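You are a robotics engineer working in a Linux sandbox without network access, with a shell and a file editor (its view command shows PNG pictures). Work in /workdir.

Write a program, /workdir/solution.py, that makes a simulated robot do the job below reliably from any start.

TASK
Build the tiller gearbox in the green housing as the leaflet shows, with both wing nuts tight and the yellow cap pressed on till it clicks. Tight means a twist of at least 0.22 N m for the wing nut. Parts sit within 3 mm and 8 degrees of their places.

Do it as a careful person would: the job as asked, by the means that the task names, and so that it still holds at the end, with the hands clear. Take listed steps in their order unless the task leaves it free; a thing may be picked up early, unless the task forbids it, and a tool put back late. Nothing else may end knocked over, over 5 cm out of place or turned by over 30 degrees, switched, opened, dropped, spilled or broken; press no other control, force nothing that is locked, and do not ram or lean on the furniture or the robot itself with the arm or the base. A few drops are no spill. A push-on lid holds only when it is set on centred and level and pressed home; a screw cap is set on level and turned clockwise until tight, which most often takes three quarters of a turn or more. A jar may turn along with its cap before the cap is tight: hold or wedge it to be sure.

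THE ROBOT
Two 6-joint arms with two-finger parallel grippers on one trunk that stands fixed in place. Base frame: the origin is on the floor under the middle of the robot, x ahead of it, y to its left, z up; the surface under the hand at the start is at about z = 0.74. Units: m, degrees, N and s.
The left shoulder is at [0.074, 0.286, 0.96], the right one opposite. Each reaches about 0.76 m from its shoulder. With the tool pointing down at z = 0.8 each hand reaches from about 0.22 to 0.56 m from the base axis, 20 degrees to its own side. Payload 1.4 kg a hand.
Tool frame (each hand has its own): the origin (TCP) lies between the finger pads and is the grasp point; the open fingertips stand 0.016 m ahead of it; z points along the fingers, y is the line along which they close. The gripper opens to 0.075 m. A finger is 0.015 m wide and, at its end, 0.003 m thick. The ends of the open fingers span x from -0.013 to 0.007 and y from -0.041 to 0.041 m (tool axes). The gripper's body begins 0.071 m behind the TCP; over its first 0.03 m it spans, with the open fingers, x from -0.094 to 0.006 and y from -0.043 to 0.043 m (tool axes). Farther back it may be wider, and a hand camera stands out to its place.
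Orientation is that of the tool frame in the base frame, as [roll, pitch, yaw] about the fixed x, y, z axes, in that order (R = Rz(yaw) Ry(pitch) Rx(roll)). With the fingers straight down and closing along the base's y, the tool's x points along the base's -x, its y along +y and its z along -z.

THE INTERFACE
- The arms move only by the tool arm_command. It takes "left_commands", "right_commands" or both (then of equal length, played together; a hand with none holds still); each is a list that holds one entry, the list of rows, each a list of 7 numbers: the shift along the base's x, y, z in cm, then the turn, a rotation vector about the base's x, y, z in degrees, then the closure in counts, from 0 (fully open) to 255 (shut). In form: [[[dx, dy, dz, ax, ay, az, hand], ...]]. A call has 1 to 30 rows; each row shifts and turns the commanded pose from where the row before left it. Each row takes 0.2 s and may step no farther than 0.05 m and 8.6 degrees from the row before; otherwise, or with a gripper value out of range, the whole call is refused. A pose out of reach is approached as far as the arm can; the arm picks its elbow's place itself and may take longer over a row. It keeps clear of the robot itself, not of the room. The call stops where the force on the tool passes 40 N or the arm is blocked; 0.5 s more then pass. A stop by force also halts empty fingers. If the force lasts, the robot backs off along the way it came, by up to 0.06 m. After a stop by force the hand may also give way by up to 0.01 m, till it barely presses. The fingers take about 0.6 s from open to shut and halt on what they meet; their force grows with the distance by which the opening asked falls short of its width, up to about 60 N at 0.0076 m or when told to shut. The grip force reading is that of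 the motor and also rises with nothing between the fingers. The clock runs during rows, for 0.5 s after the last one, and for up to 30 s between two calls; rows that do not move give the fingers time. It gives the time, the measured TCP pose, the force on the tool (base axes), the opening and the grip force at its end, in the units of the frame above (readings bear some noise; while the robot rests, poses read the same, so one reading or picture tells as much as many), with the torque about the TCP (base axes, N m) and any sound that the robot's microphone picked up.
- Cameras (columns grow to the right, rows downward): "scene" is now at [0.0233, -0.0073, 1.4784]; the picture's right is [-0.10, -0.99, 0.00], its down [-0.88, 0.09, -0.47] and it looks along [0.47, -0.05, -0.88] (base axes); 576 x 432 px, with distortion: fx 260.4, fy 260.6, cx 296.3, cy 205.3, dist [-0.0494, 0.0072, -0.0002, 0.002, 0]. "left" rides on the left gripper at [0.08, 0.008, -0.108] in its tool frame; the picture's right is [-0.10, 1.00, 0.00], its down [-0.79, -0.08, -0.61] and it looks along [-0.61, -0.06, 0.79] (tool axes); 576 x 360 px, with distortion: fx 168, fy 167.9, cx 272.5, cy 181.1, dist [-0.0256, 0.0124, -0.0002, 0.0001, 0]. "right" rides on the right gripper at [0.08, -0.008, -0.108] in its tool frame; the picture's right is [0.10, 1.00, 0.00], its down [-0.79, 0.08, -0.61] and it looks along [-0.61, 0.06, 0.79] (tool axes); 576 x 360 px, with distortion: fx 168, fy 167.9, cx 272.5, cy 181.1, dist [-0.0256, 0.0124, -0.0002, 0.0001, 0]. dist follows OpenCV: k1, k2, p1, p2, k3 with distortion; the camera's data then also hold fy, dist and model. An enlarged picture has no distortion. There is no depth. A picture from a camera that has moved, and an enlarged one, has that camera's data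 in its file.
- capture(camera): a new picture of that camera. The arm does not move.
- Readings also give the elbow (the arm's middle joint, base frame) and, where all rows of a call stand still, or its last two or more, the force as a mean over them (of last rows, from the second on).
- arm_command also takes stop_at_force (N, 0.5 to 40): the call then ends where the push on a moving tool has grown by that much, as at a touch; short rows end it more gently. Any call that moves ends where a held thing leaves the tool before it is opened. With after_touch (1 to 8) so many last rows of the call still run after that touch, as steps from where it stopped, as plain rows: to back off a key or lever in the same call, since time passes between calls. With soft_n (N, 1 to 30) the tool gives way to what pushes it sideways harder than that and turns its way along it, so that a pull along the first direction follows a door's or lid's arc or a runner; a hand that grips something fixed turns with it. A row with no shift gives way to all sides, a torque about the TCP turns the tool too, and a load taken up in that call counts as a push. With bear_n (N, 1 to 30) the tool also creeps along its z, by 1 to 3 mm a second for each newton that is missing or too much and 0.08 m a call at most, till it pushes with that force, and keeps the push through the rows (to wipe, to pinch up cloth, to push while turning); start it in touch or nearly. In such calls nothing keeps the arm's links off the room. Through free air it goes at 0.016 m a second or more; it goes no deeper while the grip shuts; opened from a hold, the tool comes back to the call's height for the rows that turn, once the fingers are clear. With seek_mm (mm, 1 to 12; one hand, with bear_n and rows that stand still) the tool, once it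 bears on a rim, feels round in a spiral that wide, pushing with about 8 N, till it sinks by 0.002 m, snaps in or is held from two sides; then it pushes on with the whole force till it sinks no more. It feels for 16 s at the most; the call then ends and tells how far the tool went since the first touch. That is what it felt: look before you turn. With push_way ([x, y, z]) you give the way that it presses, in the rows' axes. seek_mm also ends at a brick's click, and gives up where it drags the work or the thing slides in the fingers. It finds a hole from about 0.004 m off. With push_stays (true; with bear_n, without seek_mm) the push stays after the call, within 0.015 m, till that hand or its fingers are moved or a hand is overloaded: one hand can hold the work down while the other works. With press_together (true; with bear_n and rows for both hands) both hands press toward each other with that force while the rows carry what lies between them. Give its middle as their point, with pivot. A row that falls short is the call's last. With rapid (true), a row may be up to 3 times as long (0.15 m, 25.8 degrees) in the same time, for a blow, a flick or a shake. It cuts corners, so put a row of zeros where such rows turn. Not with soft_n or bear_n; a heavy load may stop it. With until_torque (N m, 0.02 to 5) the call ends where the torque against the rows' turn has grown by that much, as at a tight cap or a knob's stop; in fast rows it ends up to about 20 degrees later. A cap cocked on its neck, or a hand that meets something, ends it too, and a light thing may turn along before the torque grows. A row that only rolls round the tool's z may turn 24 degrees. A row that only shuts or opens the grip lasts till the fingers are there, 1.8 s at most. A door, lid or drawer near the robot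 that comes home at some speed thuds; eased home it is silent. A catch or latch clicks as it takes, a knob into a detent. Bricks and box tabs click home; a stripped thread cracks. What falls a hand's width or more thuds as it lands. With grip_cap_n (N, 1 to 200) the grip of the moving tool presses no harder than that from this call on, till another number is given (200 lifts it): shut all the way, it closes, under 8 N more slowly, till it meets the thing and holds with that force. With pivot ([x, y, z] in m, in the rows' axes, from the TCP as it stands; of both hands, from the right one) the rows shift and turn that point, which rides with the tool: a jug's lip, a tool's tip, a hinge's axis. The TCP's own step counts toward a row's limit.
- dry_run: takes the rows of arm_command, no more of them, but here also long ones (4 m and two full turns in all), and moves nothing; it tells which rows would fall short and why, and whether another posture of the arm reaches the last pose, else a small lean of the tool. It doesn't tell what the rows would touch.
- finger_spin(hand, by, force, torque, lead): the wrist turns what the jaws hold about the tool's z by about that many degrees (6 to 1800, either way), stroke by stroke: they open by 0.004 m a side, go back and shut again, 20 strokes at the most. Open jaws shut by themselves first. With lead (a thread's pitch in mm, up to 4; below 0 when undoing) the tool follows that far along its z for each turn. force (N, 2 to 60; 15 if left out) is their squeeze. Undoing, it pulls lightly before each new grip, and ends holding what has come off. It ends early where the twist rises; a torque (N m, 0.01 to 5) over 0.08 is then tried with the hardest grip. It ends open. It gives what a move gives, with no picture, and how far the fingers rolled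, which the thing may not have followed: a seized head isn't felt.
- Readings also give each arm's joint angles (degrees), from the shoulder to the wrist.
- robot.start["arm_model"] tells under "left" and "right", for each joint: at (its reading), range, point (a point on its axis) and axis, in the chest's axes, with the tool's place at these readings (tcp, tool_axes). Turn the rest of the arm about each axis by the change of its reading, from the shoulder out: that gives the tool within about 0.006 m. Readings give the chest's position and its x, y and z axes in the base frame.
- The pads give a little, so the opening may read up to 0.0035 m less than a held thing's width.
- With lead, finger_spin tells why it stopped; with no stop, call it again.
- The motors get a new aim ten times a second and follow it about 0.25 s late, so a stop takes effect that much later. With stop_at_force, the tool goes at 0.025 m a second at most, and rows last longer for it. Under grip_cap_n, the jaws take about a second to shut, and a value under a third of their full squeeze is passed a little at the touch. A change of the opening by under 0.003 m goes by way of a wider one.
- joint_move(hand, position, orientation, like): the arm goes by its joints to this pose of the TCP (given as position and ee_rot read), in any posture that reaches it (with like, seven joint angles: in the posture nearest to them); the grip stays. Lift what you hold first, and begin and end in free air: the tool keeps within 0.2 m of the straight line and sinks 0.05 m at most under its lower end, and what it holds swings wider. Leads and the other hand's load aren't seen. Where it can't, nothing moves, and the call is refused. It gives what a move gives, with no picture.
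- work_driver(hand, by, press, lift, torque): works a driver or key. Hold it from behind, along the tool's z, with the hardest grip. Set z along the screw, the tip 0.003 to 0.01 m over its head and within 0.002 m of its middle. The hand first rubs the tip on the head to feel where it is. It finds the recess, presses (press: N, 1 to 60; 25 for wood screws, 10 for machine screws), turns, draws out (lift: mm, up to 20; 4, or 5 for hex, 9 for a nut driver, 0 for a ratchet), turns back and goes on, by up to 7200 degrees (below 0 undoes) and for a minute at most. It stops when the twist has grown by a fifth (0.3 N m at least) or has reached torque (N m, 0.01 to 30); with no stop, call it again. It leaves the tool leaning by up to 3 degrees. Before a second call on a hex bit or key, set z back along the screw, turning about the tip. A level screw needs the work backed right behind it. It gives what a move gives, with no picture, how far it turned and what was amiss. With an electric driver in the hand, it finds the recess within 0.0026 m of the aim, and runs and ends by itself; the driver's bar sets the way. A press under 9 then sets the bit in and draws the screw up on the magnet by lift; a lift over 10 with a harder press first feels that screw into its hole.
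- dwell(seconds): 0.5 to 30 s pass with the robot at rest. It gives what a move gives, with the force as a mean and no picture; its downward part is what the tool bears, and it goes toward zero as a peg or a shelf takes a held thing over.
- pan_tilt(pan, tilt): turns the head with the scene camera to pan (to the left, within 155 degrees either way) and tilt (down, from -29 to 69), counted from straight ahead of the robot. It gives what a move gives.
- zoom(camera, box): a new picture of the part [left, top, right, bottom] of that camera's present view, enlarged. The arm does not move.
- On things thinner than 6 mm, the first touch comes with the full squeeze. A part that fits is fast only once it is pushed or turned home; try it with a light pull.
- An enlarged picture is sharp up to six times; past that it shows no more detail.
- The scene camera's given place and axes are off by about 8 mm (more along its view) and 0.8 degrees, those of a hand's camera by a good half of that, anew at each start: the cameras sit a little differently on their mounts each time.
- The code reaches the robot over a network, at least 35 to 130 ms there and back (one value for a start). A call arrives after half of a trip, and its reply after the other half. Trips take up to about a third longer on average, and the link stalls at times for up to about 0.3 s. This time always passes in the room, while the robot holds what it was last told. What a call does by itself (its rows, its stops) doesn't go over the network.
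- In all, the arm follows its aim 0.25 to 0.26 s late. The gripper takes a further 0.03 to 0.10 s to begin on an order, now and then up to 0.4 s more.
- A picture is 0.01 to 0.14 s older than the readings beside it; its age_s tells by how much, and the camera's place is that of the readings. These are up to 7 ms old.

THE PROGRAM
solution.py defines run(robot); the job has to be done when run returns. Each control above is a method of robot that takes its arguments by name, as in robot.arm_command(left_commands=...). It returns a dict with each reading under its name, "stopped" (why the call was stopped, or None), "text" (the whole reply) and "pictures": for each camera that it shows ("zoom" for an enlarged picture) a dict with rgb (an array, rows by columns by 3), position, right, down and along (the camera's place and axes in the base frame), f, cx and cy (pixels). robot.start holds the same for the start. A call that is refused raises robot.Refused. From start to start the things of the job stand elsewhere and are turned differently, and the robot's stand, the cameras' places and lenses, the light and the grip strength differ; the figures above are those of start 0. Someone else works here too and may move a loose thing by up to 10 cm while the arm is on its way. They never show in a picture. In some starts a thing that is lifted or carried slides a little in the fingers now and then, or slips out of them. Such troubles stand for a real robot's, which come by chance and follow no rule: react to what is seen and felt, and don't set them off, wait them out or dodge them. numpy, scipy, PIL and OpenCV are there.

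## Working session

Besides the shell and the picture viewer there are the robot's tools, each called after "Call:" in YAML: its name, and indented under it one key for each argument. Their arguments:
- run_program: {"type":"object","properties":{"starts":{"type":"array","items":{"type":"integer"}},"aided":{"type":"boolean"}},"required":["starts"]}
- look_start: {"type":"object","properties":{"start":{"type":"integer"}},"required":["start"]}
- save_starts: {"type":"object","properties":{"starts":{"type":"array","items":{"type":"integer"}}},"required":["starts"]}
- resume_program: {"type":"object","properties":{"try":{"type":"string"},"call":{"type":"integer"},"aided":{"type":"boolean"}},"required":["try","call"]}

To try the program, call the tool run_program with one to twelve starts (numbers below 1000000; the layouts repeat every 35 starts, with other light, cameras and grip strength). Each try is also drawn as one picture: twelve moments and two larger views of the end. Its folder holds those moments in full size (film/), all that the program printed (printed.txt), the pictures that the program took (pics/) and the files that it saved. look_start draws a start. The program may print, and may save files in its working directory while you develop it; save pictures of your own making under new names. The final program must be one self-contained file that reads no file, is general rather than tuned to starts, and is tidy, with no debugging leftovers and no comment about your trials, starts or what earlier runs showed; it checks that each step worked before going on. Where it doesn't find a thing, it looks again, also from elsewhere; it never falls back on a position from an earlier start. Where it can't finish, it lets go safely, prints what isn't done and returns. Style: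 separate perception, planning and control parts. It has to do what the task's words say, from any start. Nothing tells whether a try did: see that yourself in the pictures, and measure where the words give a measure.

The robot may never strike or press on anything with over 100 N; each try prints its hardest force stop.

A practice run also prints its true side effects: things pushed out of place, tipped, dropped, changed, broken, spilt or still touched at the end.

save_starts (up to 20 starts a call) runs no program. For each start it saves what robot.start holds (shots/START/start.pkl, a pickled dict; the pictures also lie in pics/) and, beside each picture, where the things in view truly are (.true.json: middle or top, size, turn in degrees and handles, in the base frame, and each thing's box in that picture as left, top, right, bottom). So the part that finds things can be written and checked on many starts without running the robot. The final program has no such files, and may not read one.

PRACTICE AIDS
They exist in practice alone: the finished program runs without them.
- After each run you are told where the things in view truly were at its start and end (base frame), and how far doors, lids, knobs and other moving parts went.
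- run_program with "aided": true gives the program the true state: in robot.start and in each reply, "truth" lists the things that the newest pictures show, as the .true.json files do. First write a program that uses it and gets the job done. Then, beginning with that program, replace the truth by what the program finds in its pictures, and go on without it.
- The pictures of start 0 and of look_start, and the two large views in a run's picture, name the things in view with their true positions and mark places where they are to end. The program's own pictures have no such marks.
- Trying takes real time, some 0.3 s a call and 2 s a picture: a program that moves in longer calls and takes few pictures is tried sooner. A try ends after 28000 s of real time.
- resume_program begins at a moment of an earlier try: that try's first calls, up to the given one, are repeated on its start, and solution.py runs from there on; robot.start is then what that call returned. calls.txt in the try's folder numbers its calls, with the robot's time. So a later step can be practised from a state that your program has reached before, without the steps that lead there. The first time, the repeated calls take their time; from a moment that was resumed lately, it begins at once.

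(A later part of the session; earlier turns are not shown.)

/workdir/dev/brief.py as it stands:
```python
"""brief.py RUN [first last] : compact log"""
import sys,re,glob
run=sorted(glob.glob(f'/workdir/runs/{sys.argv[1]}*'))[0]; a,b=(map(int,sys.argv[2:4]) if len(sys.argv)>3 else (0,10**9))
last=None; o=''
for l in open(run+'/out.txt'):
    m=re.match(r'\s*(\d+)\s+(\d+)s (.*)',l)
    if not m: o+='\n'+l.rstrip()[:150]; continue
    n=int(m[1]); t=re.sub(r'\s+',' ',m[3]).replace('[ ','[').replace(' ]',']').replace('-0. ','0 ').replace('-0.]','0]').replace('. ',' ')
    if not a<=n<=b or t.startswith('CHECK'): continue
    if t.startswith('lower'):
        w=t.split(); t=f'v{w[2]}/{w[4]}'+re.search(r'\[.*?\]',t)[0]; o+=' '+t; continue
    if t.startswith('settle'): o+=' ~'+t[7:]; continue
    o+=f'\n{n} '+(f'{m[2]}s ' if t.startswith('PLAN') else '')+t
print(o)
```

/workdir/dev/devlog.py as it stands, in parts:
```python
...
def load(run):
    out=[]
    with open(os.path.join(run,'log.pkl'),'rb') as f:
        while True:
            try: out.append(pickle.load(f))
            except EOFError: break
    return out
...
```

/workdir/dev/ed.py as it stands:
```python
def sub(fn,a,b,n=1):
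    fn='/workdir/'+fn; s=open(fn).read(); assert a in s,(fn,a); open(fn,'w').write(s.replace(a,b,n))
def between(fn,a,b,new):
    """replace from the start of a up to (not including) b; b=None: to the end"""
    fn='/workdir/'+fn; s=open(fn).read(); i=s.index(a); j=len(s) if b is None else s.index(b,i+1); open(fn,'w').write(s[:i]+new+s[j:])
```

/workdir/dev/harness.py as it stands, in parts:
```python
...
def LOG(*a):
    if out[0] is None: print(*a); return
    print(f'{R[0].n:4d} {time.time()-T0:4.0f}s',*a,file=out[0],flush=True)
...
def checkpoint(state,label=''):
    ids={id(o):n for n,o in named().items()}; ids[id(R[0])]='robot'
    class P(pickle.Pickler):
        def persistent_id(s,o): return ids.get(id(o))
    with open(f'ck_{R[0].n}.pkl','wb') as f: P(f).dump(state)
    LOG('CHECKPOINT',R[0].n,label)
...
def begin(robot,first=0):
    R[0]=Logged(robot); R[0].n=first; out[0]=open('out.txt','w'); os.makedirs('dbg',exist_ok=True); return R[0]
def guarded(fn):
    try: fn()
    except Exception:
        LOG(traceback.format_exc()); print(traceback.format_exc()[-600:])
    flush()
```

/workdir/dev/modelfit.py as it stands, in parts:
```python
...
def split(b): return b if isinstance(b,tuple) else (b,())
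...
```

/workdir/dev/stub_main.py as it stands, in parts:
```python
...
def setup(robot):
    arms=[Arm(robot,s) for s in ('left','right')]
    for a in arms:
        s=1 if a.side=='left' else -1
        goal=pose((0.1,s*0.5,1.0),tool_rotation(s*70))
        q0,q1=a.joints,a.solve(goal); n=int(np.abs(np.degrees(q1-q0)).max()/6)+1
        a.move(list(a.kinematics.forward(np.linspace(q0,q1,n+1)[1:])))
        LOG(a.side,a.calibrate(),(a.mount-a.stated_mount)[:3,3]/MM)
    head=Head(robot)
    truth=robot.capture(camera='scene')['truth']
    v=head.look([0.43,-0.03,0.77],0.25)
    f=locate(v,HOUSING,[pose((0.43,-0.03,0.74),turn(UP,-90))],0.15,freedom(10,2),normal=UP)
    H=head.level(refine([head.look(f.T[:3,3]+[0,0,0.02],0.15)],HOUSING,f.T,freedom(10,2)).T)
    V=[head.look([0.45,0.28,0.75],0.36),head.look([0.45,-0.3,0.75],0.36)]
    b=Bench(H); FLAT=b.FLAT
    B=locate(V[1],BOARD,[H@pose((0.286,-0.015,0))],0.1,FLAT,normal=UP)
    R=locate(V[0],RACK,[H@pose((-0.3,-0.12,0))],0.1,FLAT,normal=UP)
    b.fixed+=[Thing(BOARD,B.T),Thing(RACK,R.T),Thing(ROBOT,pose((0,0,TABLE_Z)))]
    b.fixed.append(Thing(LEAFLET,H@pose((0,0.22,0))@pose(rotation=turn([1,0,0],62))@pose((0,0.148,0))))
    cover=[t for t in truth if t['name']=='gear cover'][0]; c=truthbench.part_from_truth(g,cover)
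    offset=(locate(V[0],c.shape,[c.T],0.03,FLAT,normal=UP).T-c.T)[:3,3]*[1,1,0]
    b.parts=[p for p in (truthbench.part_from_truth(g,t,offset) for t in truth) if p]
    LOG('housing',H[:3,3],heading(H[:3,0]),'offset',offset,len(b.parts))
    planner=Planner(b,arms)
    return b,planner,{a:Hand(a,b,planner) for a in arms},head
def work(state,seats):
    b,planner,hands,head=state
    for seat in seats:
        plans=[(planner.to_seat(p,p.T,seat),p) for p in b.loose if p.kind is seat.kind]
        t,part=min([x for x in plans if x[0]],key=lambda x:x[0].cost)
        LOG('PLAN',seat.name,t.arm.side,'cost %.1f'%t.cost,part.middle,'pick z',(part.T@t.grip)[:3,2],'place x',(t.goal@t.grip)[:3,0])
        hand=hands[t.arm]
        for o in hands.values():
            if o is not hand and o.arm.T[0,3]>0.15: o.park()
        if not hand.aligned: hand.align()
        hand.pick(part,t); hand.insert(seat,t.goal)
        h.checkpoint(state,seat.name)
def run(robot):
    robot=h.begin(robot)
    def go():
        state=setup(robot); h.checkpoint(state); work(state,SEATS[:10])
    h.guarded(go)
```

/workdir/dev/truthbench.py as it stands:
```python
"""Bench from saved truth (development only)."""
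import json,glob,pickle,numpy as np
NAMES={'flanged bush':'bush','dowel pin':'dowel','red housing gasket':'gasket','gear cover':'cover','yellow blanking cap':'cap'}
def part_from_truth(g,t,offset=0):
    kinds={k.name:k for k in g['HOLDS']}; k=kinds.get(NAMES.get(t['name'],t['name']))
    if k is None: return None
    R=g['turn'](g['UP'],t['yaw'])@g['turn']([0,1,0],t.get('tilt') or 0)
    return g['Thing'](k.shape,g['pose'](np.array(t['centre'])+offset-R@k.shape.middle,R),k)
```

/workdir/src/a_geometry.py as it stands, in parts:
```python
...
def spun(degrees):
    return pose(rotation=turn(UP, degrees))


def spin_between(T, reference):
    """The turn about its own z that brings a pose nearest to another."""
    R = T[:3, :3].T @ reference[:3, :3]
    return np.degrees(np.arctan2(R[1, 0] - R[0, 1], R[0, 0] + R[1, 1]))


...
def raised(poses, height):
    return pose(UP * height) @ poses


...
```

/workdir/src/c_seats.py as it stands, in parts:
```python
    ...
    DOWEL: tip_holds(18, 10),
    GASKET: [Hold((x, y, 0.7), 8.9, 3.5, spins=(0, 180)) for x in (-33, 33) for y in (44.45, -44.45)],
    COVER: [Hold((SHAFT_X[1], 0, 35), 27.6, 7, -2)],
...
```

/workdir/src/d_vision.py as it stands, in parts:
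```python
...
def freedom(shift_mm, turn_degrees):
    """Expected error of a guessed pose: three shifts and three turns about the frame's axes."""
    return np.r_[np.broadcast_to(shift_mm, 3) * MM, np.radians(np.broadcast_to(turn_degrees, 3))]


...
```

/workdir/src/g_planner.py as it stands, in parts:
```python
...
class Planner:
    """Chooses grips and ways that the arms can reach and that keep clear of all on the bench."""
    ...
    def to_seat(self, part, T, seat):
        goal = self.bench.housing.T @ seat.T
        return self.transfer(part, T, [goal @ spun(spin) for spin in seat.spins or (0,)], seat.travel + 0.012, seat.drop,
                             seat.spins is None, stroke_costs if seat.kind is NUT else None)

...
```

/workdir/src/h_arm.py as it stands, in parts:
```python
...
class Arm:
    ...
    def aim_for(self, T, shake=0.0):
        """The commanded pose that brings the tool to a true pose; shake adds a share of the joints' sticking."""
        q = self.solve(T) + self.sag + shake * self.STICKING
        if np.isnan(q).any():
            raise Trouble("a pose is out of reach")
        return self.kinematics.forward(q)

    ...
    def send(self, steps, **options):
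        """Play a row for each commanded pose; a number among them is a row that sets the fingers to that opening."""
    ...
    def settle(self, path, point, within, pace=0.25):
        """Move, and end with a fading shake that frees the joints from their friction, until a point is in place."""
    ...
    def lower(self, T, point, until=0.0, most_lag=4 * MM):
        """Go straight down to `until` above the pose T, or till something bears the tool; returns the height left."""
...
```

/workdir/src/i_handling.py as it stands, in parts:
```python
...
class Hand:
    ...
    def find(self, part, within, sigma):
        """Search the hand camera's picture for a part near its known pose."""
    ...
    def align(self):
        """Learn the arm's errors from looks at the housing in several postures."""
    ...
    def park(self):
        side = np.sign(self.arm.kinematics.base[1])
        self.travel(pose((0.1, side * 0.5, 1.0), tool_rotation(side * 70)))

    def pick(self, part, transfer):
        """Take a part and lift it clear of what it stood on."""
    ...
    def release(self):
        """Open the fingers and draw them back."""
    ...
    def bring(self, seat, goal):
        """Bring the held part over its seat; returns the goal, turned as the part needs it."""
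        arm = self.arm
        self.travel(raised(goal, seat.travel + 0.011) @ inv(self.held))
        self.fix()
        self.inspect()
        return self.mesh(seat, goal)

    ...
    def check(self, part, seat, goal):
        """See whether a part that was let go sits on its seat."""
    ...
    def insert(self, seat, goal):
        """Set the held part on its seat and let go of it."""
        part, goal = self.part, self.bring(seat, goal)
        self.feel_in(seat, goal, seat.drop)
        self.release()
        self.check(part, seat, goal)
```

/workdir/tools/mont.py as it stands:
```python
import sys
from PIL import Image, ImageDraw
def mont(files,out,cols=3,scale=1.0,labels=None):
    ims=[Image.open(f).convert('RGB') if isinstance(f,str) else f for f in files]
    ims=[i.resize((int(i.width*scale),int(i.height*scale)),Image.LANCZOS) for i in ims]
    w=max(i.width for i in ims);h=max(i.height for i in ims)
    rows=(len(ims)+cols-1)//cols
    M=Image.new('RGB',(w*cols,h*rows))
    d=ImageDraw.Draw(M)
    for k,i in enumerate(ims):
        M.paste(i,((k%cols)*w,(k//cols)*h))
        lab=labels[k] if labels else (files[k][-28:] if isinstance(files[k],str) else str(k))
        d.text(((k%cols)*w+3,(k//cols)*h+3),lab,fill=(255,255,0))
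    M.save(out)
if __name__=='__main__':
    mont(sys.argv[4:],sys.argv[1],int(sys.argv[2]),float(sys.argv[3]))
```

```bash
cd /workdir && cp dev/stub_main.py solution.py && python3 - <<'E'
s=open('solution.py').read()
i=s.index('def run(robot):')
s=s[:i]+'''
def take(state,seat):
    b,planner,hands,head=state
    plans=[(planner.to_seat(p,p.T,seat),p) for p in b.loose if p.kind is seat.kind]
    t,part=min([x for x in plans if x[0]],key=lambda x:x[0].cost)
    LOG('PLAN',seat.name,t.arm.side,'cost %.1f'%t.cost,part.middle,'pick z',(part.T@t.grip)[:3,2],'place x',(t.goal@t.grip)[:3,0])
    hand=hands[t.arm]
    for o in hands.values():
        if o is not hand and o.arm.T[0,3]>0.15: o.park()
    if not hand.aligned: hand.align()
    hand.pick(part,t)
    return hand,part,hand.bring(seat,t.goal)
def status(arm,held,goal,r):
    P=arm.T@held
    LOG('   at',((P[:3,3]-goal[:3,3])/MM).round(1),'spin %.0f'%spin_between(goal,P),'F',arm.force,'M',arm.torque,'w %.1f'%(arm.opening/MM),r['stopped'],r.get('sound'),r['text'][-200:].replace('\\n',' | '))
def nut(state,seat):
    hand,part,goal=take(state,seat); arm=hand.arm; held=hand.held
    arm.settle([raised(goal,seat.travel+3.5*MM)@inv(held)],held[:3,3],0.9*MM)
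    hand.fix()
    left=arm.lower(goal@inv(held),held[:3,3])
    for k in range(12):
        n=24 if k==0 else 9
        r=arm.send([arm.aim_for(raised(goal,left-0.004)@spun(-a)@inv(held)) for a in np.linspace(0,180,n+1)[1:]],until_torque=0.4,**({'rapid':True} if k else {}))
        status(arm,held,goal,r)
        if r['stopped']: break
        part.T=arm.T@held; left=(part.T[2,3]-goal[2,3])
        arm.send([0.052]+[arm.aim_for(raised(goal,left+0.002)@spun(-a)@inv(held)) for a in np.linspace(180,0,10)[1:]],rapid=True)
        f=hand.find(part,0.004,freedom(3,(3,3,15)))
        LOG('   nut at',((f.T[:3,3]-goal[:3,3])/MM).round(1),'spin %.0f'%spin_between(goal,f.T))
        arm.send([arm.aim_for(raised(goal,left)@inv(held)),0])
    hand.release(); hand.fix()
    part.seat=seat
def cap(state,seat):
    hand,part,goal=take(state,seat); arm=hand.arm; held=hand.held
    arm.settle([raised(goal,seat.travel+3.5*MM)@inv(held)],held[:3,3],0.9*MM)
    hand.fix()
    left=arm.lower(goal@inv(held),held[:3,3])
    r=arm.send([arm.aim]*10,bear_n=25); status(arm,held,goal,r)
    r=arm.send([arm.aim]*10,bear_n=30); status(arm,held,goal,r)
    hand.release(); hand.check(part,seat,goal)
def run(robot):
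    robot=h.begin(robot)
    def go():
        state=setup(robot); h.checkpoint(state); work(state,SEATS[8:10]); nut(state,SEATS[10]); h.checkpoint(state); cap(state,SEATS[12])
    h.guarded(go)
'''
open('solution.py','w').write(s)
E
python3 dev/t3.py 3
```

```text
3 [0.428 0.033] 9s bus:l0.7/0 bus:r0.8/5 bus:r1.8/20 inp:r1.9/20 dou:l2.4/25 out:r0.7/0 dow:l0.8/5 dow:l1.0/10 gas:l1.1/0 cov:l0.7/5 win:l2.1/0 win:r2.0/0 cap:r4.4/30
```

Call:
run_program:
  starts: [3]
  aided: true

```text
start 3: the program ran to its end; ended at 85 s after 50 calls; force stops 0; side effects: none; picture: runs/016_start3/film.png
truly, at the start (base frame, m): flanged bush middle [0.577, -0.163, 0.751], turned 148.0 degrees; flanged bush middle [0.42, -0.213, 0.76], turned -21.0 degrees; flanged bush middle [0.238, 0.105, 0.751], turned -171.0 degrees; input pinion middle [0.273, -0.276, 0.789], turned 74.0 degrees; double gear middle [0.562, 0.056, 0.772], turned -11.0 degrees; output gear middle [0.325, -0.099, 0.784], turned 46.0 degrees; dowel pin middle [0.227, 0.029, 0.752], turned 83.0 degrees; dowel pin middle [0.208, -0.032, 0.752], turned 30.0 degrees; red housing gasket middle [0.3, 0.33, 0.758], turned -90.0 degrees; gear cover middle [0.493, 0.335, 0.761], turned -106.0 degrees; wing nut middle [0.285, 0.033, 0.749], turned -97.0 degrees; wing nut middle [0.287, 0.127, 0.749], turned 48.0 degrees; yellow blanking cap middle [0.646, -0.269, 0.745], turned -89.0 degrees; gearbox leaflet middle [0.733, 0.053, 0.873], turned -86.0 degrees
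truly, at the end (base frame, m): flanged bush middle [0.577, -0.163, 0.751], turned 148.0 degrees; flanged bush middle [0.42, -0.213, 0.76], turned -21.0 degrees; flanged bush middle [0.238, 0.105, 0.751], turned -171.0 degrees; input pinion middle [0.273, -0.276, 0.789], turned 74.0 degrees; double gear middle [0.562, 0.056, 0.772], turned -11.0 degrees; output gear middle [0.325, -0.099, 0.784], turned 46.0 degrees; dowel pin middle [0.227, 0.029, 0.752], turned 83.0 degrees; dowel pin middle [0.208, -0.032, 0.752], turned 30.0 degrees; red housing gasket middle [0.42, 0.03, 0.785], turned -90.0 degrees; gear cover middle [0.539, 0.266, 0.761], turned -104.0 degrees; wing nut middle [0.285, 0.033, 0.749], turned -97.0 degrees; wing nut middle [0.287, 0.127, 0.749], turned 48.0 degrees; yellow blanking cap middle [0.646, -0.269, 0.745], turned -89.0 degrees; oil seals carton middle [0.81, 0.48, 0.775], turned -85.0 degrees; gearbox leaflet middle [0.733, 0.053, 0.873], turned -86.0 degrees
7, in go
    state=setup(robot); h.checkpoint(state); work(state,SEATS[8:10]); nut(state,SEATS[10]); h.checkpoint(state); cap(state,SEATS[12])
                                             ~~~~^^^^^^^^^^^^^^^^^^^
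  File "solution.py", line 42, in work
    hand.pick(part,t); hand.insert(seat,t.goal)
    ~~~~~~~~~^^^^^^^^
  File "/workdir/src/i_handling.py", line 103, in pick
    self.sight(part, 0.02)
    ~~~~~~~~~~^^^^^^^^^^^^
  File "/workdir/src/i_handling.py", line 61, in sight
    raise Lost("the " + part.kind.name + " is not where it was seen")
gen.Lost: the cover is not where it was seen
```

```bash
cd /workdir && python3 dev/brief.py 016; cat runs/016_start3/calls.txt | cut -c1-150 | head -60; ls runs/016_start3/things runs/016_start3/time_s; cat runs/016_start3/time_s
```

```text
3 left True [-2.606 2.527 2.092]
6 right True [-3.387 4.918 0.985]
13 housing [0.423 0.028 0.74] -90.10567574220104 offset [0.004 -0.002 0] 13
13 20s PLAN gasket left cost 1.8 [0.304 0.328 0.758] pick z [0 0 -1.] place x [0.002 1 0.]
15 fix 0.79 1052 [-13.2 1.7 -1.8 -0.3 2.2 -0.2]
17 fix 0.80 916 [1.1 1.2 0.9 0.1 -0.1 0.2]
19 fix 0.78 831 [1.6 3.5 -0.2 0.2 -0.6 0.1]
21 find gasket 0.77 403 [2.5 5.3 -2.2 0.9 0.1 -0.1] ~[-1.3 1.1 -4.3] ~[-2 0.7 -4.2] ~[-2.1 0.6 -4.]
25 gripped 7.8 of 8.9
28 held gasket 0.68 305 [-2.2 -0.1 -1 -0.3 -0.2 0.1]
30 fix 0.78 534 [-0.9 -0.8 1.5 0.1 -0.5 -0.3]
31 held gasket 0.67 302 [0 0 -0.5 0.6 0.4 -0.1] ~[-1.6 -0.2 0.9] ~[-0.8 -0.3 -0.1]
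34 fix 0.75 510 [0.6 0.3 0.2 0.1 -0.1 0.] v32.9/29.9[-1.5 0.5] v24.6/22.9[-2 1.3] v18.1/15.9[-2.5 0.4] v14.3/8.9[-3.2 0.]
38 held up at 14.3 ~[-1.5 0.7 -1.3] ~[-1.7 0.9 -0.3] ~[-1.3 0.6 -0.1]
42 fix 0.78 421 [-1.1 0.6 0 0 0.8 -0.1] v14.4/10.5[-2 1.5] v5.2/3.5[-2.6 0.5] v3.6/-3.5[-1.8 1.9]
47 fix 0.75 425 [0.9 0.3 1.1 0 -0.8 0]
47 check 0.77 303 [-0.1 0 -0.7 0.1 0.3 0]
47 93s PLAN cover left cost 0.7 [0.497 0.333 0.761] pick z [0 0 -1.] place x [-0.502 -0.865 0]
50 find cover 0.06 630 [1 3.8 5.8 0.3 -0.2 -0.3]
50 Traceback (most recent call last):
  File "/workdir/dev/harness.py", line 63, in guarded
    try: fn()
         ~~^^
  File "solution.py", line 87, in go
    state=setup(robot); h.checkpoint(state); work(state,SEATS[8:10]); nut(state,SEATS[10]); h.checkpoint(state); cap(state,SEATS[12])
                                             ~~~~^^^^^^^^^^^^^^^^^^^
  File "solution.py", line 42, in work
    hand.pick(part,t); hand.insert(seat,t.goal)
    ~~~~~~~~~^^^^^^^^
  File "/workdir/src/i_handling.py", line 103, in pick
    self.sight(part, 0.02)
    ~~~~~~~~~~^^^^^^^^^^^^
  File "/workdir/src/i_handling.py", line 61, in sight
    raise Lost("the " + part.kind.name + " is not where it was seen")
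gen.Lost: the cover is not where it was seen

1 4.6 s arm_command
2 5.6 s dwell
3 5.7 s zoom
4 9.7 s arm_command
5 10.8 s dwell
6 10.8 s zoom
7 12.2 s pan_tilt
8 12.3 s capture
9 12.4 s capture
10 12.5 s zoom
11 13.2 s zoom
12 13.5 s zoom
13 13.7 s zoom
14 21.0 s arm_command
15 21.1 s zoom
16 25.9 s arm_command
17 26.1 s zoom
18 29.4 s arm_command
19 29.5 s zoom
20 33.8 s arm_command
21 33.9 s zoom
22 37.1 s arm_command
23 39.3 s arm_command
24 41.5 s arm_command
25 42.5 s arm_command
26 43.8 s arm_command
27 44.8 s arm_command
28 44.9 s zoom
29 48.8 s arm_command
30 48.9 s zoom
31 49.4 s zoom
32 51.7 s arm_command
33 53.9 s arm_command
34 54.0 s zoom
35 56.1 s arm_command
36 57.9 s arm_command
37 59.7 s arm_command
38 61.5 s arm_command
39 63.6 s arm_command
40 65.8 s arm_command
41 68.0 s arm_command
42 68.2 s zoom
43 70.3 s arm_command
44 72.1 s arm_command
45 73.9 s arm_command
46 76.1 s arm_command
47 76.2 s zoom
48 83.7 s arm_command
49 85.0 s arm_command
50 85.2 s zoomls: cannot access 'runs/016_start3/things': No such file or directory
ls: cannot access 'runs/016_start3/time_s': No such file or directory
cat: runs/016_start3/time_s: No such file or directory
```

View /workdir/runs/016_start3/film.png

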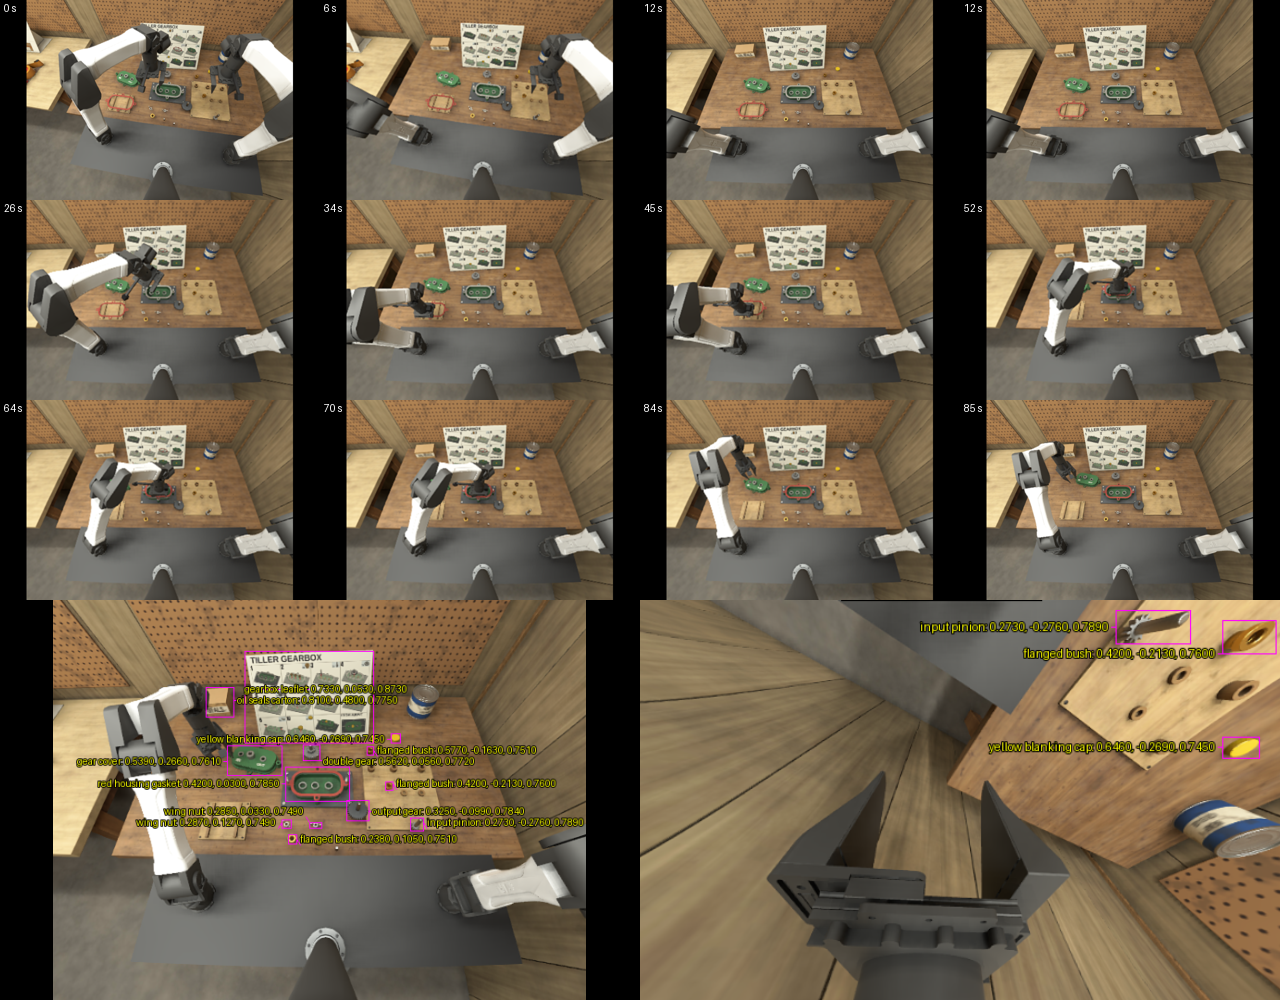

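```bash
cd /workdir && python3 - <<'E'
import sys; sys.path.insert(0,'dev')
from ed import *
sub('src/c_seats.py','for x in (-33, 33) for y in','for x in (-28, -21, 21, 28) for y in')
for fn in ('solution.py','dev/stub_main.py'):
    sub(fn,"def work(state,seats):",'''def relocate(state,part):
    b,planner,hands,head=state
    truth=head.camera.robot.capture(camera='scene')['truth']
    c=[p for p in (truthbench.part_from_truth(g,t,head.offset) for t in truth) if p and p.kind is part.kind]
    c=[p for p in c if all(np.linalg.norm(p.middle-o.middle)>0.012 for o in b.parts if o is not part)]
    part.T=c[0].T; LOG('RELOCATED',part.middle)
def grab(state,seat):
    b,planner,hands,head=state
    for _ in range(3):
        plans=[(planner.to_seat(p,p.T,seat),p) for p in b.loose if p.kind is seat.kind]
        t,part=min([x for x in plans if x[0]],key=lambda x:x[0].cost)
        LOG('PLAN',seat.name,t.arm.side,'cost %.1f'%t.cost,part.middle,'pick z',(part.T@t.grip)[:3,2],'place x',(t.goal@t.grip)[:3,0])
        hand=hands[t.arm]
        for o in hands.values():
            if o is not hand and o.arm.T[0,3]>0.15: o.park()
        if not hand.aligned: hand.align()
        try:
            hand.pick(part,t); return hand,part,t
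        except Lost as e:
            LOG('LOST',e); hand.park(); relocate(state,part)
def work(state,seats):''')
    between(fn,"        plans=[(planner.to_seat(p,p.T,seat),p) for p in b.loose if p.kind is seat.kind]\n        t,part=min([x for x in plans if x[0]],key=lambda x:x[0].cost)\n        LOG('PLAN',seat.name,t.arm.side,'cost %.1f'%t.cost,part.middle,'pick z',(part.T@t.grip)[:3,2],'place x',(t.goal@t.grip)[:3,0])\n        hand=hands[t.arm]\n        for o in hands.values():\n            if o is not hand and o.arm.T[0,3]>0.15: o.park()\n        if not hand.aligned: hand.align()\n        hand.pick(part,t); hand.insert","        h.checkpoint(state,seat.name)","        hand,part,t=grab(state,seat); hand.insert(seat,t.goal)\n")
    sub(fn,"    planner=Planner(b,arms)\n","    planner=Planner(b,arms); head.offset=offset\n")
between('solution.py','def take(state,seat):','def status','''def take(state,seat):
    hand,part,t=grab(state,seat)
    return hand,part,hand.bring(seat,t.goal)
''')
E
python3 -c "
import ast;ast.parse(open('/workdir/solution.py').read())" && sed -n 28,62p solution.py
```

```text
    b.parts=[p for p in (truthbench.part_from_truth(g,t,offset) for t in truth) if p]
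    LOG('housing',H[:3,3],heading(H[:3,0]),'offset',offset,len(b.parts))
    planner=Planner(b,arms); head.offset=offset
    return b,planner,{a:Hand(a,b,planner) for a in arms},head
def relocate(state,part):
    b,planner,hands,head=state
    truth=head.camera.robot.capture(camera='scene')['truth']
    c=[p for p in (truthbench.part_from_truth(g,t,head.offset) for t in truth) if p and p.kind is part.kind]
    c=[p for p in c if all(np.linalg.norm(p.middle-o.middle)>0.012 for o in b.parts if o is not part)]
    part.T=c[0].T; LOG('RELOCATED',part.middle)
def grab(state,seat):
    b,planner,hands,head=state
    for _ in range(3):
        plans=[(planner.to_seat(p,p.T,seat),p) for p in b.loose if p.kind is seat.kind]
        t,part=min([x for x in plans if x[0]],key=lambda x:x[0].cost)
        LOG('PLAN',seat.name,t.arm.side,'cost %.1f'%t.cost,part.middle,'pick z',(part.T@t.grip)[:3,2],'place x',(t.goal@t.grip)[:3,0])
        hand=hands[t.arm]
        for o in hands.values():
            if o is not hand and o.arm.T[0,3]>0.15: o.park()
        if not hand.aligned: hand.align()
        try:
            hand.pick(part,t); return hand,part,t
        except Lost as e:
            LOG('LOST',e); hand.park(); relocate(state,part)
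def work(state,seats):
    b,planner,hands,head=state
    for seat in seats:
        hand,part,t=grab(state,seat); hand.insert(seat,t.goal)
        h.checkpoint(state,seat.name)

def take(state,seat):
    hand,part,t=grab(state,seat)
    return hand,part,hand.bring(seat,t.goal)
def status(arm,held,goal,r):
    P=arm.T@held
```

Call:
run_program:
  starts: [3]
  aided: true

```text
start 3: the program ran to its end; ended at 325 s after 170 calls; force stops 1, the hardest at 40 N; side effects: none; picture: runs/017_start3/film.png
truly, at the start (base frame, m): flanged bush middle [0.577, -0.163, 0.751], turned 148.0 degrees; flanged bush middle [0.42, -0.213, 0.76], turned -21.0 degrees; flanged bush middle [0.238, 0.105, 0.751], turned -171.0 degrees; input pinion middle [0.273, -0.276, 0.789], turned 74.0 degrees; double gear middle [0.562, 0.056, 0.772], turned -11.0 degrees; output gear middle [0.325, -0.099, 0.784], turned 46.0 degrees; dowel pin middle [0.227, 0.029, 0.752], turned 83.0 degrees; dowel pin middle [0.208, -0.032, 0.752], turned 30.0 degrees; red housing gasket middle [0.3, 0.33, 0.758], turned -90.0 degrees; gear cover middle [0.493, 0.335, 0.761], turned -106.0 degrees; wing nut middle [0.285, 0.033, 0.749], turned -97.0 degrees; wing nut middle [0.287, 0.127, 0.749], turned 48.0 degrees; yellow blanking cap middle [0.646, -0.269, 0.745], turned -89.0 degrees; gearbox leaflet middle [0.733, 0.053, 0.873], turned -86.0 degrees
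truly, at the end (base frame, m): flanged bush middle [0.577, -0.163, 0.751], turned 148.0 degrees; flanged bush middle [0.42, -0.213, 0.76], turned -21.0 degrees; flanged bush middle [0.238, 0.105, 0.751], turned -171.0 degrees; input pinion middle [0.273, -0.276, 0.789], turned 74.0 degrees; double gear middle [0.562, 0.056, 0.772], turned -11.0 degrees; output gear middle [0.325, -0.099, 0.784], turned 46.0 degrees; dowel pin middle [0.227, 0.029, 0.752], turned 83.0 degrees; dowel pin middle [0.208, -0.032, 0.752], turned 30.0 degrees; red housing gasket middle [0.421, 0.031, 0.785], turned 90.0 degrees; gear cover middle [0.421, 0.03, 0.807], turned -90.0 degrees; wing nut middle [0.285, 0.033, 0.749], turned -97.0 degrees; wing nut middle [0.42, 0.126, 0.818], turned 79.0 degrees; yellow blanking cap middle [0.42, 0.039, 0.825], turned -97.0 degrees; gearbox leaflet middle [0.733, 0.053, 0.873], turned -86.0 degrees
at,goal)
    ~~~~~~~~~~~~^^
  File "/workdir/src/i_handling.py", line 131, in release
    arm.follow(eased + [opening] + arm.rows_through([backed(here, BACK_OFF)] * 2, 0.25, eased[-1]))
    ~~~~~~~~~~^^^^^^^^^^^^^^^^^^^^^^^^^^^^^^^^^^^^^^^^^^^^^^^^^^^^^^^^^^^^^^^^^^^^^^^^^^^^^^^^^^^^^
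  File "/workdir/src/h_arm.py", line 184, in follow
    raise Trouble("the arm was stopped: " + str(reply["stopped"]))
gen.Trouble: the arm was stopped: stopped in row 2 (right hand): the force on the tool passed its limit at 40 N (the readings are from after the stop); the commanded pose is now the measured one
```

```bash
cd /workdir && python3 dev/brief.py 017 | cut -c1-420 | head -120
```

```text
3 left True [-2.635 2.449 2.128]
6 right True [-3.389 4.745 0.94]
13 housing [0.422 0.029 0.74] -90.12032560003452 offset [0.003 -0.001 0] 13
13 23s PLAN gasket left cost 1.0 [0.303 0.329 0.758] pick z [0 0 -1.] place x [0.002 1 0.]
15 fix 0.80 1058 [-11.1 1.3 -1.7 -0.3 2.2 -0.2]
17 fix 0.80 913 [1.1 1.4 0.8 0.1 -0.1 0.2]
19 fix 0.78 832 [1.1 3.4 -0.2 0.1 -0.5 0.1]
22 find gasket 0.76 400 [8.1 1.4 -1.8 -0.2 0.3 -0.1]
24 find gasket 0.75 376 [0.1 -0.4 0 0.1 0 -0.1] ~[-0.5 -0.3 -0.5]
26 gripped 8.2 of 8.9
28 held gasket 0.71 324 [0.7 0.3 -1.4 -0.1 -0.1 0.4]
31 fix 0.80 641 [-0.8 1.2 1.8 0.4 -0.7 -0.3]
32 held gasket 0.70 324 [0.1 -0.1 0 0 0.2 -0.2] ~[-0.1 0.4 -2.4] ~[-0.2 -0.5 -0.4]
35 fix 0.77 623 [0.4 0.5 -0.1 0 0 0.2] v33.6/30.2[0 0.1] v30.8/23.2[-0.7 0.8]
37 held up at 30.8 ~[0.3 -0.5 0.9]
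39 fix 0.77 613 [-0.1 0.1 0 -0.1 0.3 0.] v30.9/26.3[-0.4 0.9]
40 held up at 30.9 ~[1.5 1 -0.7] ~[-2 -0.2 -0.4] ~[-0.1 0.3 -0.4] v30.5/27.8[0.3 -0.3] v23.7/20.8[-1.2 0.3] v15.1/13.8[-1.4 0.5] v11.6/6.8[-1.3 1.2]
47 held up at 11.6 ~[-1.4 1.2 0.6] ~[-1.3 1.4 -1.2] ~[-1.2 1.1 -1.]
51 fix 0.74 524 [-0.9 0.1 0 0.2 0.2 -0.1] v10.5/8.9[-1.6 1.3] v5.5/1.9[-1.4 1.6] v5.0/-5.1[-2.1 2.]
56 fix 0.78 449 [0.3 -0.6 0.5 -0.2 -0.3 -0.1]
56 check 0.63 347 [0.9 0.2 0.1 0 0.6 0.]
56 141s PLAN cover left cost 0.7 [0.496 0.334 0.761] pick z [0 0 -1.] place x [-0.502 -0.865 0]
59 find cover 0.73 693 [0.6 -0.4 -0.2 -0.2 0.4 -0.2] ~[0.4 1 0.8]
61 gripped 27.1 of 27.6
64 held cover 0.70 567 [-0.8 0 -0.7 -0.1 0 -0.3]
66 fix 0.63 118 [1.5 -4.3 0.8 -0.6 -0.2 0.]
67 held cover 0.67 579 [0.4 -0.6 0.1 0 -0.2 -4.8] ~[2.4 -3.9 -0.8] ~[-0.3 -1.2 -1.1] ~[0 0.4 -1.7]
71 fix 0.69 206 [0 -0.1 0.1 -0.1 0.1 0.] v38.8/40.4[1 -0.5] v34.1/33.4[0.1 -0.3] v27.8/26.4[-0.6 0.5] v20.7/19.4[-0.6 -0.5] v13.2/12.4[-0.7 -0.8] v6.0/5.4[-0.9 -0.4] v-0.1/-1.6[-1.6 -0.9]
80 fix 0.60 275 [0.6 1.6 -0.4 0 -0.5 0.]
80 check 0.65 546 [0.7 -0.4 -1.2 -0.2 1.1 0.2]
80 183s PLAN left wing nut left cost 1.8 [0.29 0.126 0.749] pick z [0 0 -1.] place x [-0.502 -0.865 0]
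82 find wing nut 0.51 279 [-0.7 -1 -0.5 0.1 0.7 -0.2] ~[0.5 0 -0.2]
84 gripped 15.5 of 16.0
86 held wing nut 0.48 232 [-0.9 0 0 -0.1 -0.8 -0.4]
88 fix 0.59 732 [1.9 -1 -0.9 -0.3 -0.3 0]
89 held wing nut 0.47 231 [-0.1 0 0.1 -0.1 -0.2 -0.2] ~[-0.8 0.5 -1.4] ~[-0.1 0.3 0.4]
92 fix 0.60 656 [-0.4 -0.9 0 0 0 -0.1] v7.6/5.2[-1.4 0.5] v7.2/-1.8[-1.3 1.]
95  at [2.2 0.2 7.1] spin -179 F [5.2 -1.7 1.9] M [-0.08 0.39 0.07] w 15.5 None None 7] | left joints allow a turn about the tool's z of: [20.0, -210.0] | chest position: [-0.0001, -0.0001, 0.9602] | chest axes: [[1.0, 0.0, 0.0], [0.0, 1.0, 0.0], [0.0, 0.0, 1.0]] | head pan, tilt: [0.0, 62.1]
97 find wing nut 0.55 278 [-0.6 0.7 0 1.1 0.7 -1.5]
97  nut at [1.6 0.9 7.1] spin 179
99  at [2.9 1.4 6.6] spin -180 F [5.6 -1.1 0.6] M [0.18 0.45 0.11] w 15.3 None None 9] | left joints allow a turn about the tool's z of: [20.0, -210.0] | chest position: [-0.0001, -0.0001, 0.9602] | chest axes: [[1.0, 0.0, 0.0], [0.0, 1.0, 0.0], [0.0, 0.0, 1.0]] | head pan, tilt: [0.0, 62.1]
101 find wing nut 0.56 278 [-1.1 -0.5 0.3 0.5 1 0]
101  nut at [1.8 0.9 6.9] spin -180
103  at [2.5 1.1 6.2] spin -180 F [2 -1.3 2.3] M [-0.06 -0.01 0.07] w 15.2 None None joints allow a turn about the tool's z of: [20.0, -210.0] | chest position: [-0.0001, -0.0001, 0.9602] | chest axes: [[1.0, 0.0, 0.0001], [0.0, 1.0, 0.0], [-0.0001, 0.0, 1.0]] | head pan, tilt: [0.0, 62.1]
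105 find wing nut 0.59 278 [-0.9 -0.2 0 1.1 0.4 0.9]
105  nut at [1.6 0.8 6.2] spin -179
107  at [3.6 2 5.5] spin -180 F [5.3 -1.3 1.5] M [0.01 0.39 0.06] w 15.4 None None 2] | left joints allow a turn about the tool's z of: [20.0, -210.0] | chest position: [-0.0001, -0.0001, 0.9602] | chest axes: [[1.0, 0.0, 0.0], [0.0, 1.0, 0.0], [0.0, 0.0, 1.0]] | head pan, tilt: [0.0, 62.1]
109 find wing nut 0.58 278 [-1.8 -0.9 -0.5 0.7 1 3.5]
109  nut at [1.7 1.1 5.1] spin -176
111  at [3.1 1.8 6.1] spin -179 F [4.4 -1 0.8] M [-0.02 0.4 0.05] w 15.3 None None 2] | left joints allow a turn about the tool's z of: [20.0, -210.0] | chest position: [-0.0001, -0.0001, 0.9602] | chest axes: [[1.0, 0.0, 0.0], [0.0, 1.0, 0.0], [0.0, 0.0, 1.0]] | head pan, tilt: [0.0, 62.1]
113 find wing nut 0.54 278 [-1.2 -0.3 -2.1 1.1 0.7 4.7]
113  nut at [1.9 1.4 4.1] spin -175
115  at [3.3 1.7 6.] spin -179 F [3.4 -1.3 3.3] M [0.01 0.23 0.08] w 15.1 None None 2] | left joints allow a turn about the tool's z of: [20.0, -210.0] | chest position: [-0.0001, -0.0001, 0.9602] | chest axes: [[1.0, 0.0, 0.0], [0.0, 1.0, 0.0], [0.0, 0.0, 1.0]] | head pan, tilt: [0.0, 62.1]
117 find wing nut 0.54 278 [-1.5 -0.3 -2.5 1.2 0.6 6.4]
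117  nut at [1.9 1.3 3.5] spin -173
119  at [3.3 2.1 5.6] spin -179 F [1.5 -0.6 -0.5] M [-0.07 0 0.07] w 15.1 None None 2] | left joints allow a turn about the tool's z of: [20.0, -210.0] | chest position: [-0.0001, -0.0001, 0.9602] | chest axes: [[1.0, 0.0, 0.0], [0.0, 1.0, 0.0], [0.0, 0.0, 1.0]] | head pan, tilt: [0.0, 62.1]
121 find wing nut 0.32 278 [-1.2 -1.5 -2.2 -0.6 -2.9 5.1]
121  nut at [2.2 0.6 3.5] spin -174
123  at [3.4 2.5 3.9] spin -179 F [0.8 -0.9 2.3] M [-0.07 0.05 0.08] w 14.3 None None 2] | left joints allow a turn about the tool's z of: [20.0, -210.0] | chest position: [-0.0001, -0.0001, 0.9602] | chest axes: [[1.0, 0.0, 0.0], [0.0, 1.0, 0.0], [0.0, 0.0, 1.0]] | head pan, tilt: [0.0, 62.1]
125 find wing nut 0.36 278 [-1.5 -0.6 -2.1 1.7 0.6 0.3]
125  nut at [2 1.9 1.9] spin -179
127  at [3.6 2.1 3.2] spin -180 F [4.3 -1.5 1.7] M [-0.05 0.38 0.09] w 14.4 None None 2] | left joints allow a turn about the tool's z of: [20.0, -210.0] | chest position: [-0.0001, -0.0001, 0.9602] | chest axes: [[1.0, 0.0, 0.0], [0.0, 1.0, 0.0], [0.0, 0.0, 1.0]] | head pan, tilt: [0.0, 62.1]
129 find wing nut 0.34 278 [-1.5 -0.4 -1.6 2 0.8 1.4]
129  nut at [2.1 1.7 1.6] spin -178
131  at [3.4 1.7 1.9] spin -179 F [3.6 -1.3 3.4] M [0.05 0.27 0.05] w 14.4 None None 2] | left joints allow a turn about the tool's z of: [20.0, -210.0] | chest position: [-0.0001, -0.0001, 0.9602] | chest axes: [[1.0, 0.0, 0.0], [0.0, 1.0, 0.0], [0.0, 0.0, 1.0]] | head pan, tilt: [0.0, 62.1]
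133 find wing nut 0.34 278 [-1.2 0.1 -1.5 3.1 1 2.]
133  nut at [2.2 1.8 0.4] spin -178
135  at [3.6 2.1 1.3] spin -179 F [2.4 -0.9 2.8] M [-0.04 0.28 0.06] w 14.3 None None 2] | left joints allow a turn about the tool's z of: [20.0, -210.0] | chest position: [-0.0001, -0.0001, 0.9602] | chest axes: [[1.0, 0.0, 0.0], [0.0, 1.0, 0.0], [0.0, 0.0, 1.0]] | head pan, tilt: [0.0, 62.1]
137 find wing nut 0.33 278 [-1.3 -0.1 -1.8 2.6 1.1 2.2]
137  nut at [2.3 1.9 -0.5] spin -177
139  at [3.4 1.6 0.4] spin -179 F [3.9 -1.7 1.4] M [0 0.42 0.07] w 14.2 None None 2] | left joints allow a turn about the tool's z of: [20.0, -210.0] | chest position: [-0.0001, -0.0001, 0.9602] | chest axes: [[1.0, 0.0, 0.0], [0.0, 1.0, 0.0], [0.0, 0.0, 1.0]] | head pan, tilt: [0.0, 62.1]
141 find wing nut 0.33 278 [-1.2 0.5 -0.9 2.7 0.6 2.]
141  nut at [2.3 2 -0.5] spin -177
144 fix 0.58 709 [-0.4 0.2 0.4 0 0 0]
144 280s PLAN cap right cost 4.5 [0.649 -0.27 0.745] pick z [0.5 0.009 -0.866] place x [-0.836 0.226 -0.5]
147 fix 0.69 1282 [-7.2 7.4 1.5 2.3 0.7 -2.4]
149 fix 0.64 1060 [2.5 2 0.4 0.1 -0.2 -0.1]
151 fix 0.58 831 [2 -1.1 0.2 -0.2 -0.2 -0.1]
153 find cap 0.64 257 [1.7 0 0.3 -0.3 0.5 0] ~[0.8 0.4 0.5]
155 gripped 32.8 of 34.0
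158 held cap 0.57 212 [-0.5 0.1 0.6 0 -0.3 -0.2]
160 fix 0.57 967 [-1.3 1.6 2 0.2 0.2 -0.2]
161 held cap 0.61 212 [0.4 0 -0.5 0 0.1 0.] ~[0.3 -0.9 -2.2] ~[0.6 -0.3 -1.1]
164 fix 0.57 940 [1.2 -0.8 0.4 0 -0.1 -0.1] v8.1/5.4[-0.8 -1.2] v0.6/-1.6[-1.4 -0.8] v-1.2/-8.6[-1.5 -0.5]
168  at [4.1 -0.5 -5.1] spin 2 F [-13 -4.3 17.3] M [0.02 -0.17 -0.13] w 32.8 None None n about the tool's z of: [50.0, -180.0] | chest position: [-0.0006, -0.0002, 0.9602] | chest axes: [[1.0, 0.0, 0.0005], [0.0, 1.0, 0.0001], [-0.0005, -0.0001, 1.0]] | head pan, tilt: [0.0, 62.1] | heard: snap
169  at [4.5 -0.7 -6.9] spin 3 F [-16.5 -6.5 24.9] M [0.12 -0.14 -0.11] w 32.8 None None ts allow a turn about the tool's z of: [50.0, -180.0] | chest position: [-0.0006, -0.0001, 0.96] | chest axes: [[1.0, 0.0, 0.0007], [0.0, 1.0, 0.0002], [-0.0007, -0.0002, 1.0]] | head pan, tilt: [0.0, 62.1]
170 Traceback (most recent call last):
  File "/workdir/dev/harness.py", line 63, in guarded
    try: fn()
         ~~^^
  File "solution.py", line 92, in go
    state=setup(robot); h.checkpoint(state); work(state,SEATS[8:10]); nut(state,SEATS[10]); h.checkpoint(state); cap(state,SEATS[12])
                                                                                                                 ~~~^^^^^^^^^^^^^^^^^
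  File "solution.py", line 88, in cap
    hand.release(); hand.check(part,seat,goal)
    ~~~~~~~~~~~~^^
  File "/workdir/src/i_handling.py", line 131, in release
    arm.follow(eased + [opening] + arm.rows_through([backed(here, BACK_OFF)] * 2, 0.25, eased[-1]))
    ~~~~~~~~~~^^^^^^^^^^^^^^^^^^^^^^^^^^^^^^^^^^^^^^^^^^^^^^^^^^^^^^^^^^^^^^^^^^^^^^^^^^^^^^^^^^^^^
  File "/workdir/src/h_arm.py", line 184, in follow
    raise Trouble("the arm was stopped: " + str(reply["stopped"]))
gen.Trouble: the arm was stopped: stopped in row 2 (right hand): the force on the tool passed its limit at 40 N (the readings are from after the stop)
```

```bash
cd /workdir && python3 - <<'E'
import sys; sys.path.insert(0,'dev')
from devlog import load
import re
L=load('runs/017_start3')
for e in L:
    if e[0] in (167,168,169,170):
        print(e[0],e[1],{k:v for k,v in e[2].items() if 'commands' not in k}, [ [round(x,2) for x in r] for r in list(e[2].values())[0][0][:3]])
        print('   ',' | '.join(l for l in e[3]['text'].split('\n') if not re.match(r'(left|chest|head|right_joint|right_elbow|right joints)',l))[:900])
print(list(L[168][3].keys()))
print([(e[0],l) for e in L for l in e[3]['text'].split('\n') if 'heard' in l])
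E
rm -f view/*; python3 tools/mont.py view/a.png 3 0.7 runs/017_start3/dbg/{0039,0066,0089,0097,0121,0141,0144,0161,0164}.jpg
```

```text
167 arm_command {} [[0.09, 0.33, -0.13, -0.07, -0.32, -0.16, 255], [-0.18, -0.65, -0.26, 0.14, 0.65, 0.32, 255], [0.18, 0.66, -0.09, -0.14, -0.65, -0.32, 255]]
    t: 318.7 | right_position: [0.4146, 0.0413, 0.8402] | right_ee_rot: [175.8, 28.9, 160.7] | right_ft_force: [0.7, -0.2, 1.8] | right_ft_torque: [-0.03, 0.05, 0.01] | right_gripper_width: 0.0328 | right_grip_force: 50.1
168 arm_command {'bear_n': 25} [[0.0, 0.0, 0.0, 0.0, 0.0, 0.0, 255], [0.0, 0.0, 0.0, 0.0, 0.0, 0.0, 255], [0.0, 0.0, 0.0, 0.0, 0.0, 0.0, 255]]
    t: 321.2 | right_position: [0.4176, 0.0404, 0.8363] | right_ee_rot: [177.5, 28.0, 164.0] | right_ft_force: [-13.0, -4.3, 17.3] | right_mean force: [-9.28, -4.2, 12.11] | right_ft_torque: [0.02, -0.17, -0.13] | right_gripper_width: 0.0328 | right_grip_force: 50.2 | heard: snap
169 arm_command {'bear_n': 30} [[0.0, 0.0, 0.0, 0.0, 0.0, 0.0, 255], [0.0, 0.0, 0.0, 0.0, 0.0, 0.0, 255], [0.0, 0.0, 0.0, 0.0, 0.0, 0.0, 255]]
    t: 323.8 | right_position: [0.4185, 0.0403, 0.8346] | right_ee_rot: [178.3, 26.8, 165.5] | right_ft_force: [-16.5, -6.5, 24.9] | right_mean force: [-15.93, -6.22, 22.78] | right_ft_torque: [0.12, -0.14, -0.11] | right_gripper_width: 0.0328 | right_grip_force: 49.7
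170 arm_command {} [[-0.0, -0.0, -0.0, 0.0, 0.0, 0.0, 255], [0.0, 0.0, 0.0, 0.0, 0.0, 0.0, 116], [-0.41, 0.1, 0.77, -0.0, 0.02, -0.01, 116]]
    t: 324.9 | right_position: [0.4239, 0.0392, 0.8278] | right_ee_rot: [178.4, 27.1, 165.1] | right_ft_force: [2.3, 2.8, 1.3] | right_ft_torque: [-0.05, -0.01, 0.05] | right_gripper_width: 0.0461 | right_grip_force: 0.0 | stops so far: 1, the hardest at 40 N | stopped in row 2 (right hand): the force on the tool passed its limit at 40 N (the readings are from after the stop); the commanded pose is now the measured one
['stopped', 'text', 't', 'left_position', 'left_ee_rot', 'left_ft_force', 'left_mean force', 'left_ft_torque', 'left_gripper_width', 'left_grip_force', 'left_joint angles', 'left_elbow', 'right_position', 'right_ee_rot', 'right_ft_force', 'right_mean force', 'right_ft_torque', 'right_gripper_width', 'right_grip_force', 'right_joint angles', 'right_elbow', "right joints allow a turn about the tool's z of", 'chest position', 'chest axes', 'head pan, tilt', 'heard', 'truth', 'pictures']
[(168, 'heard: snap')]
```

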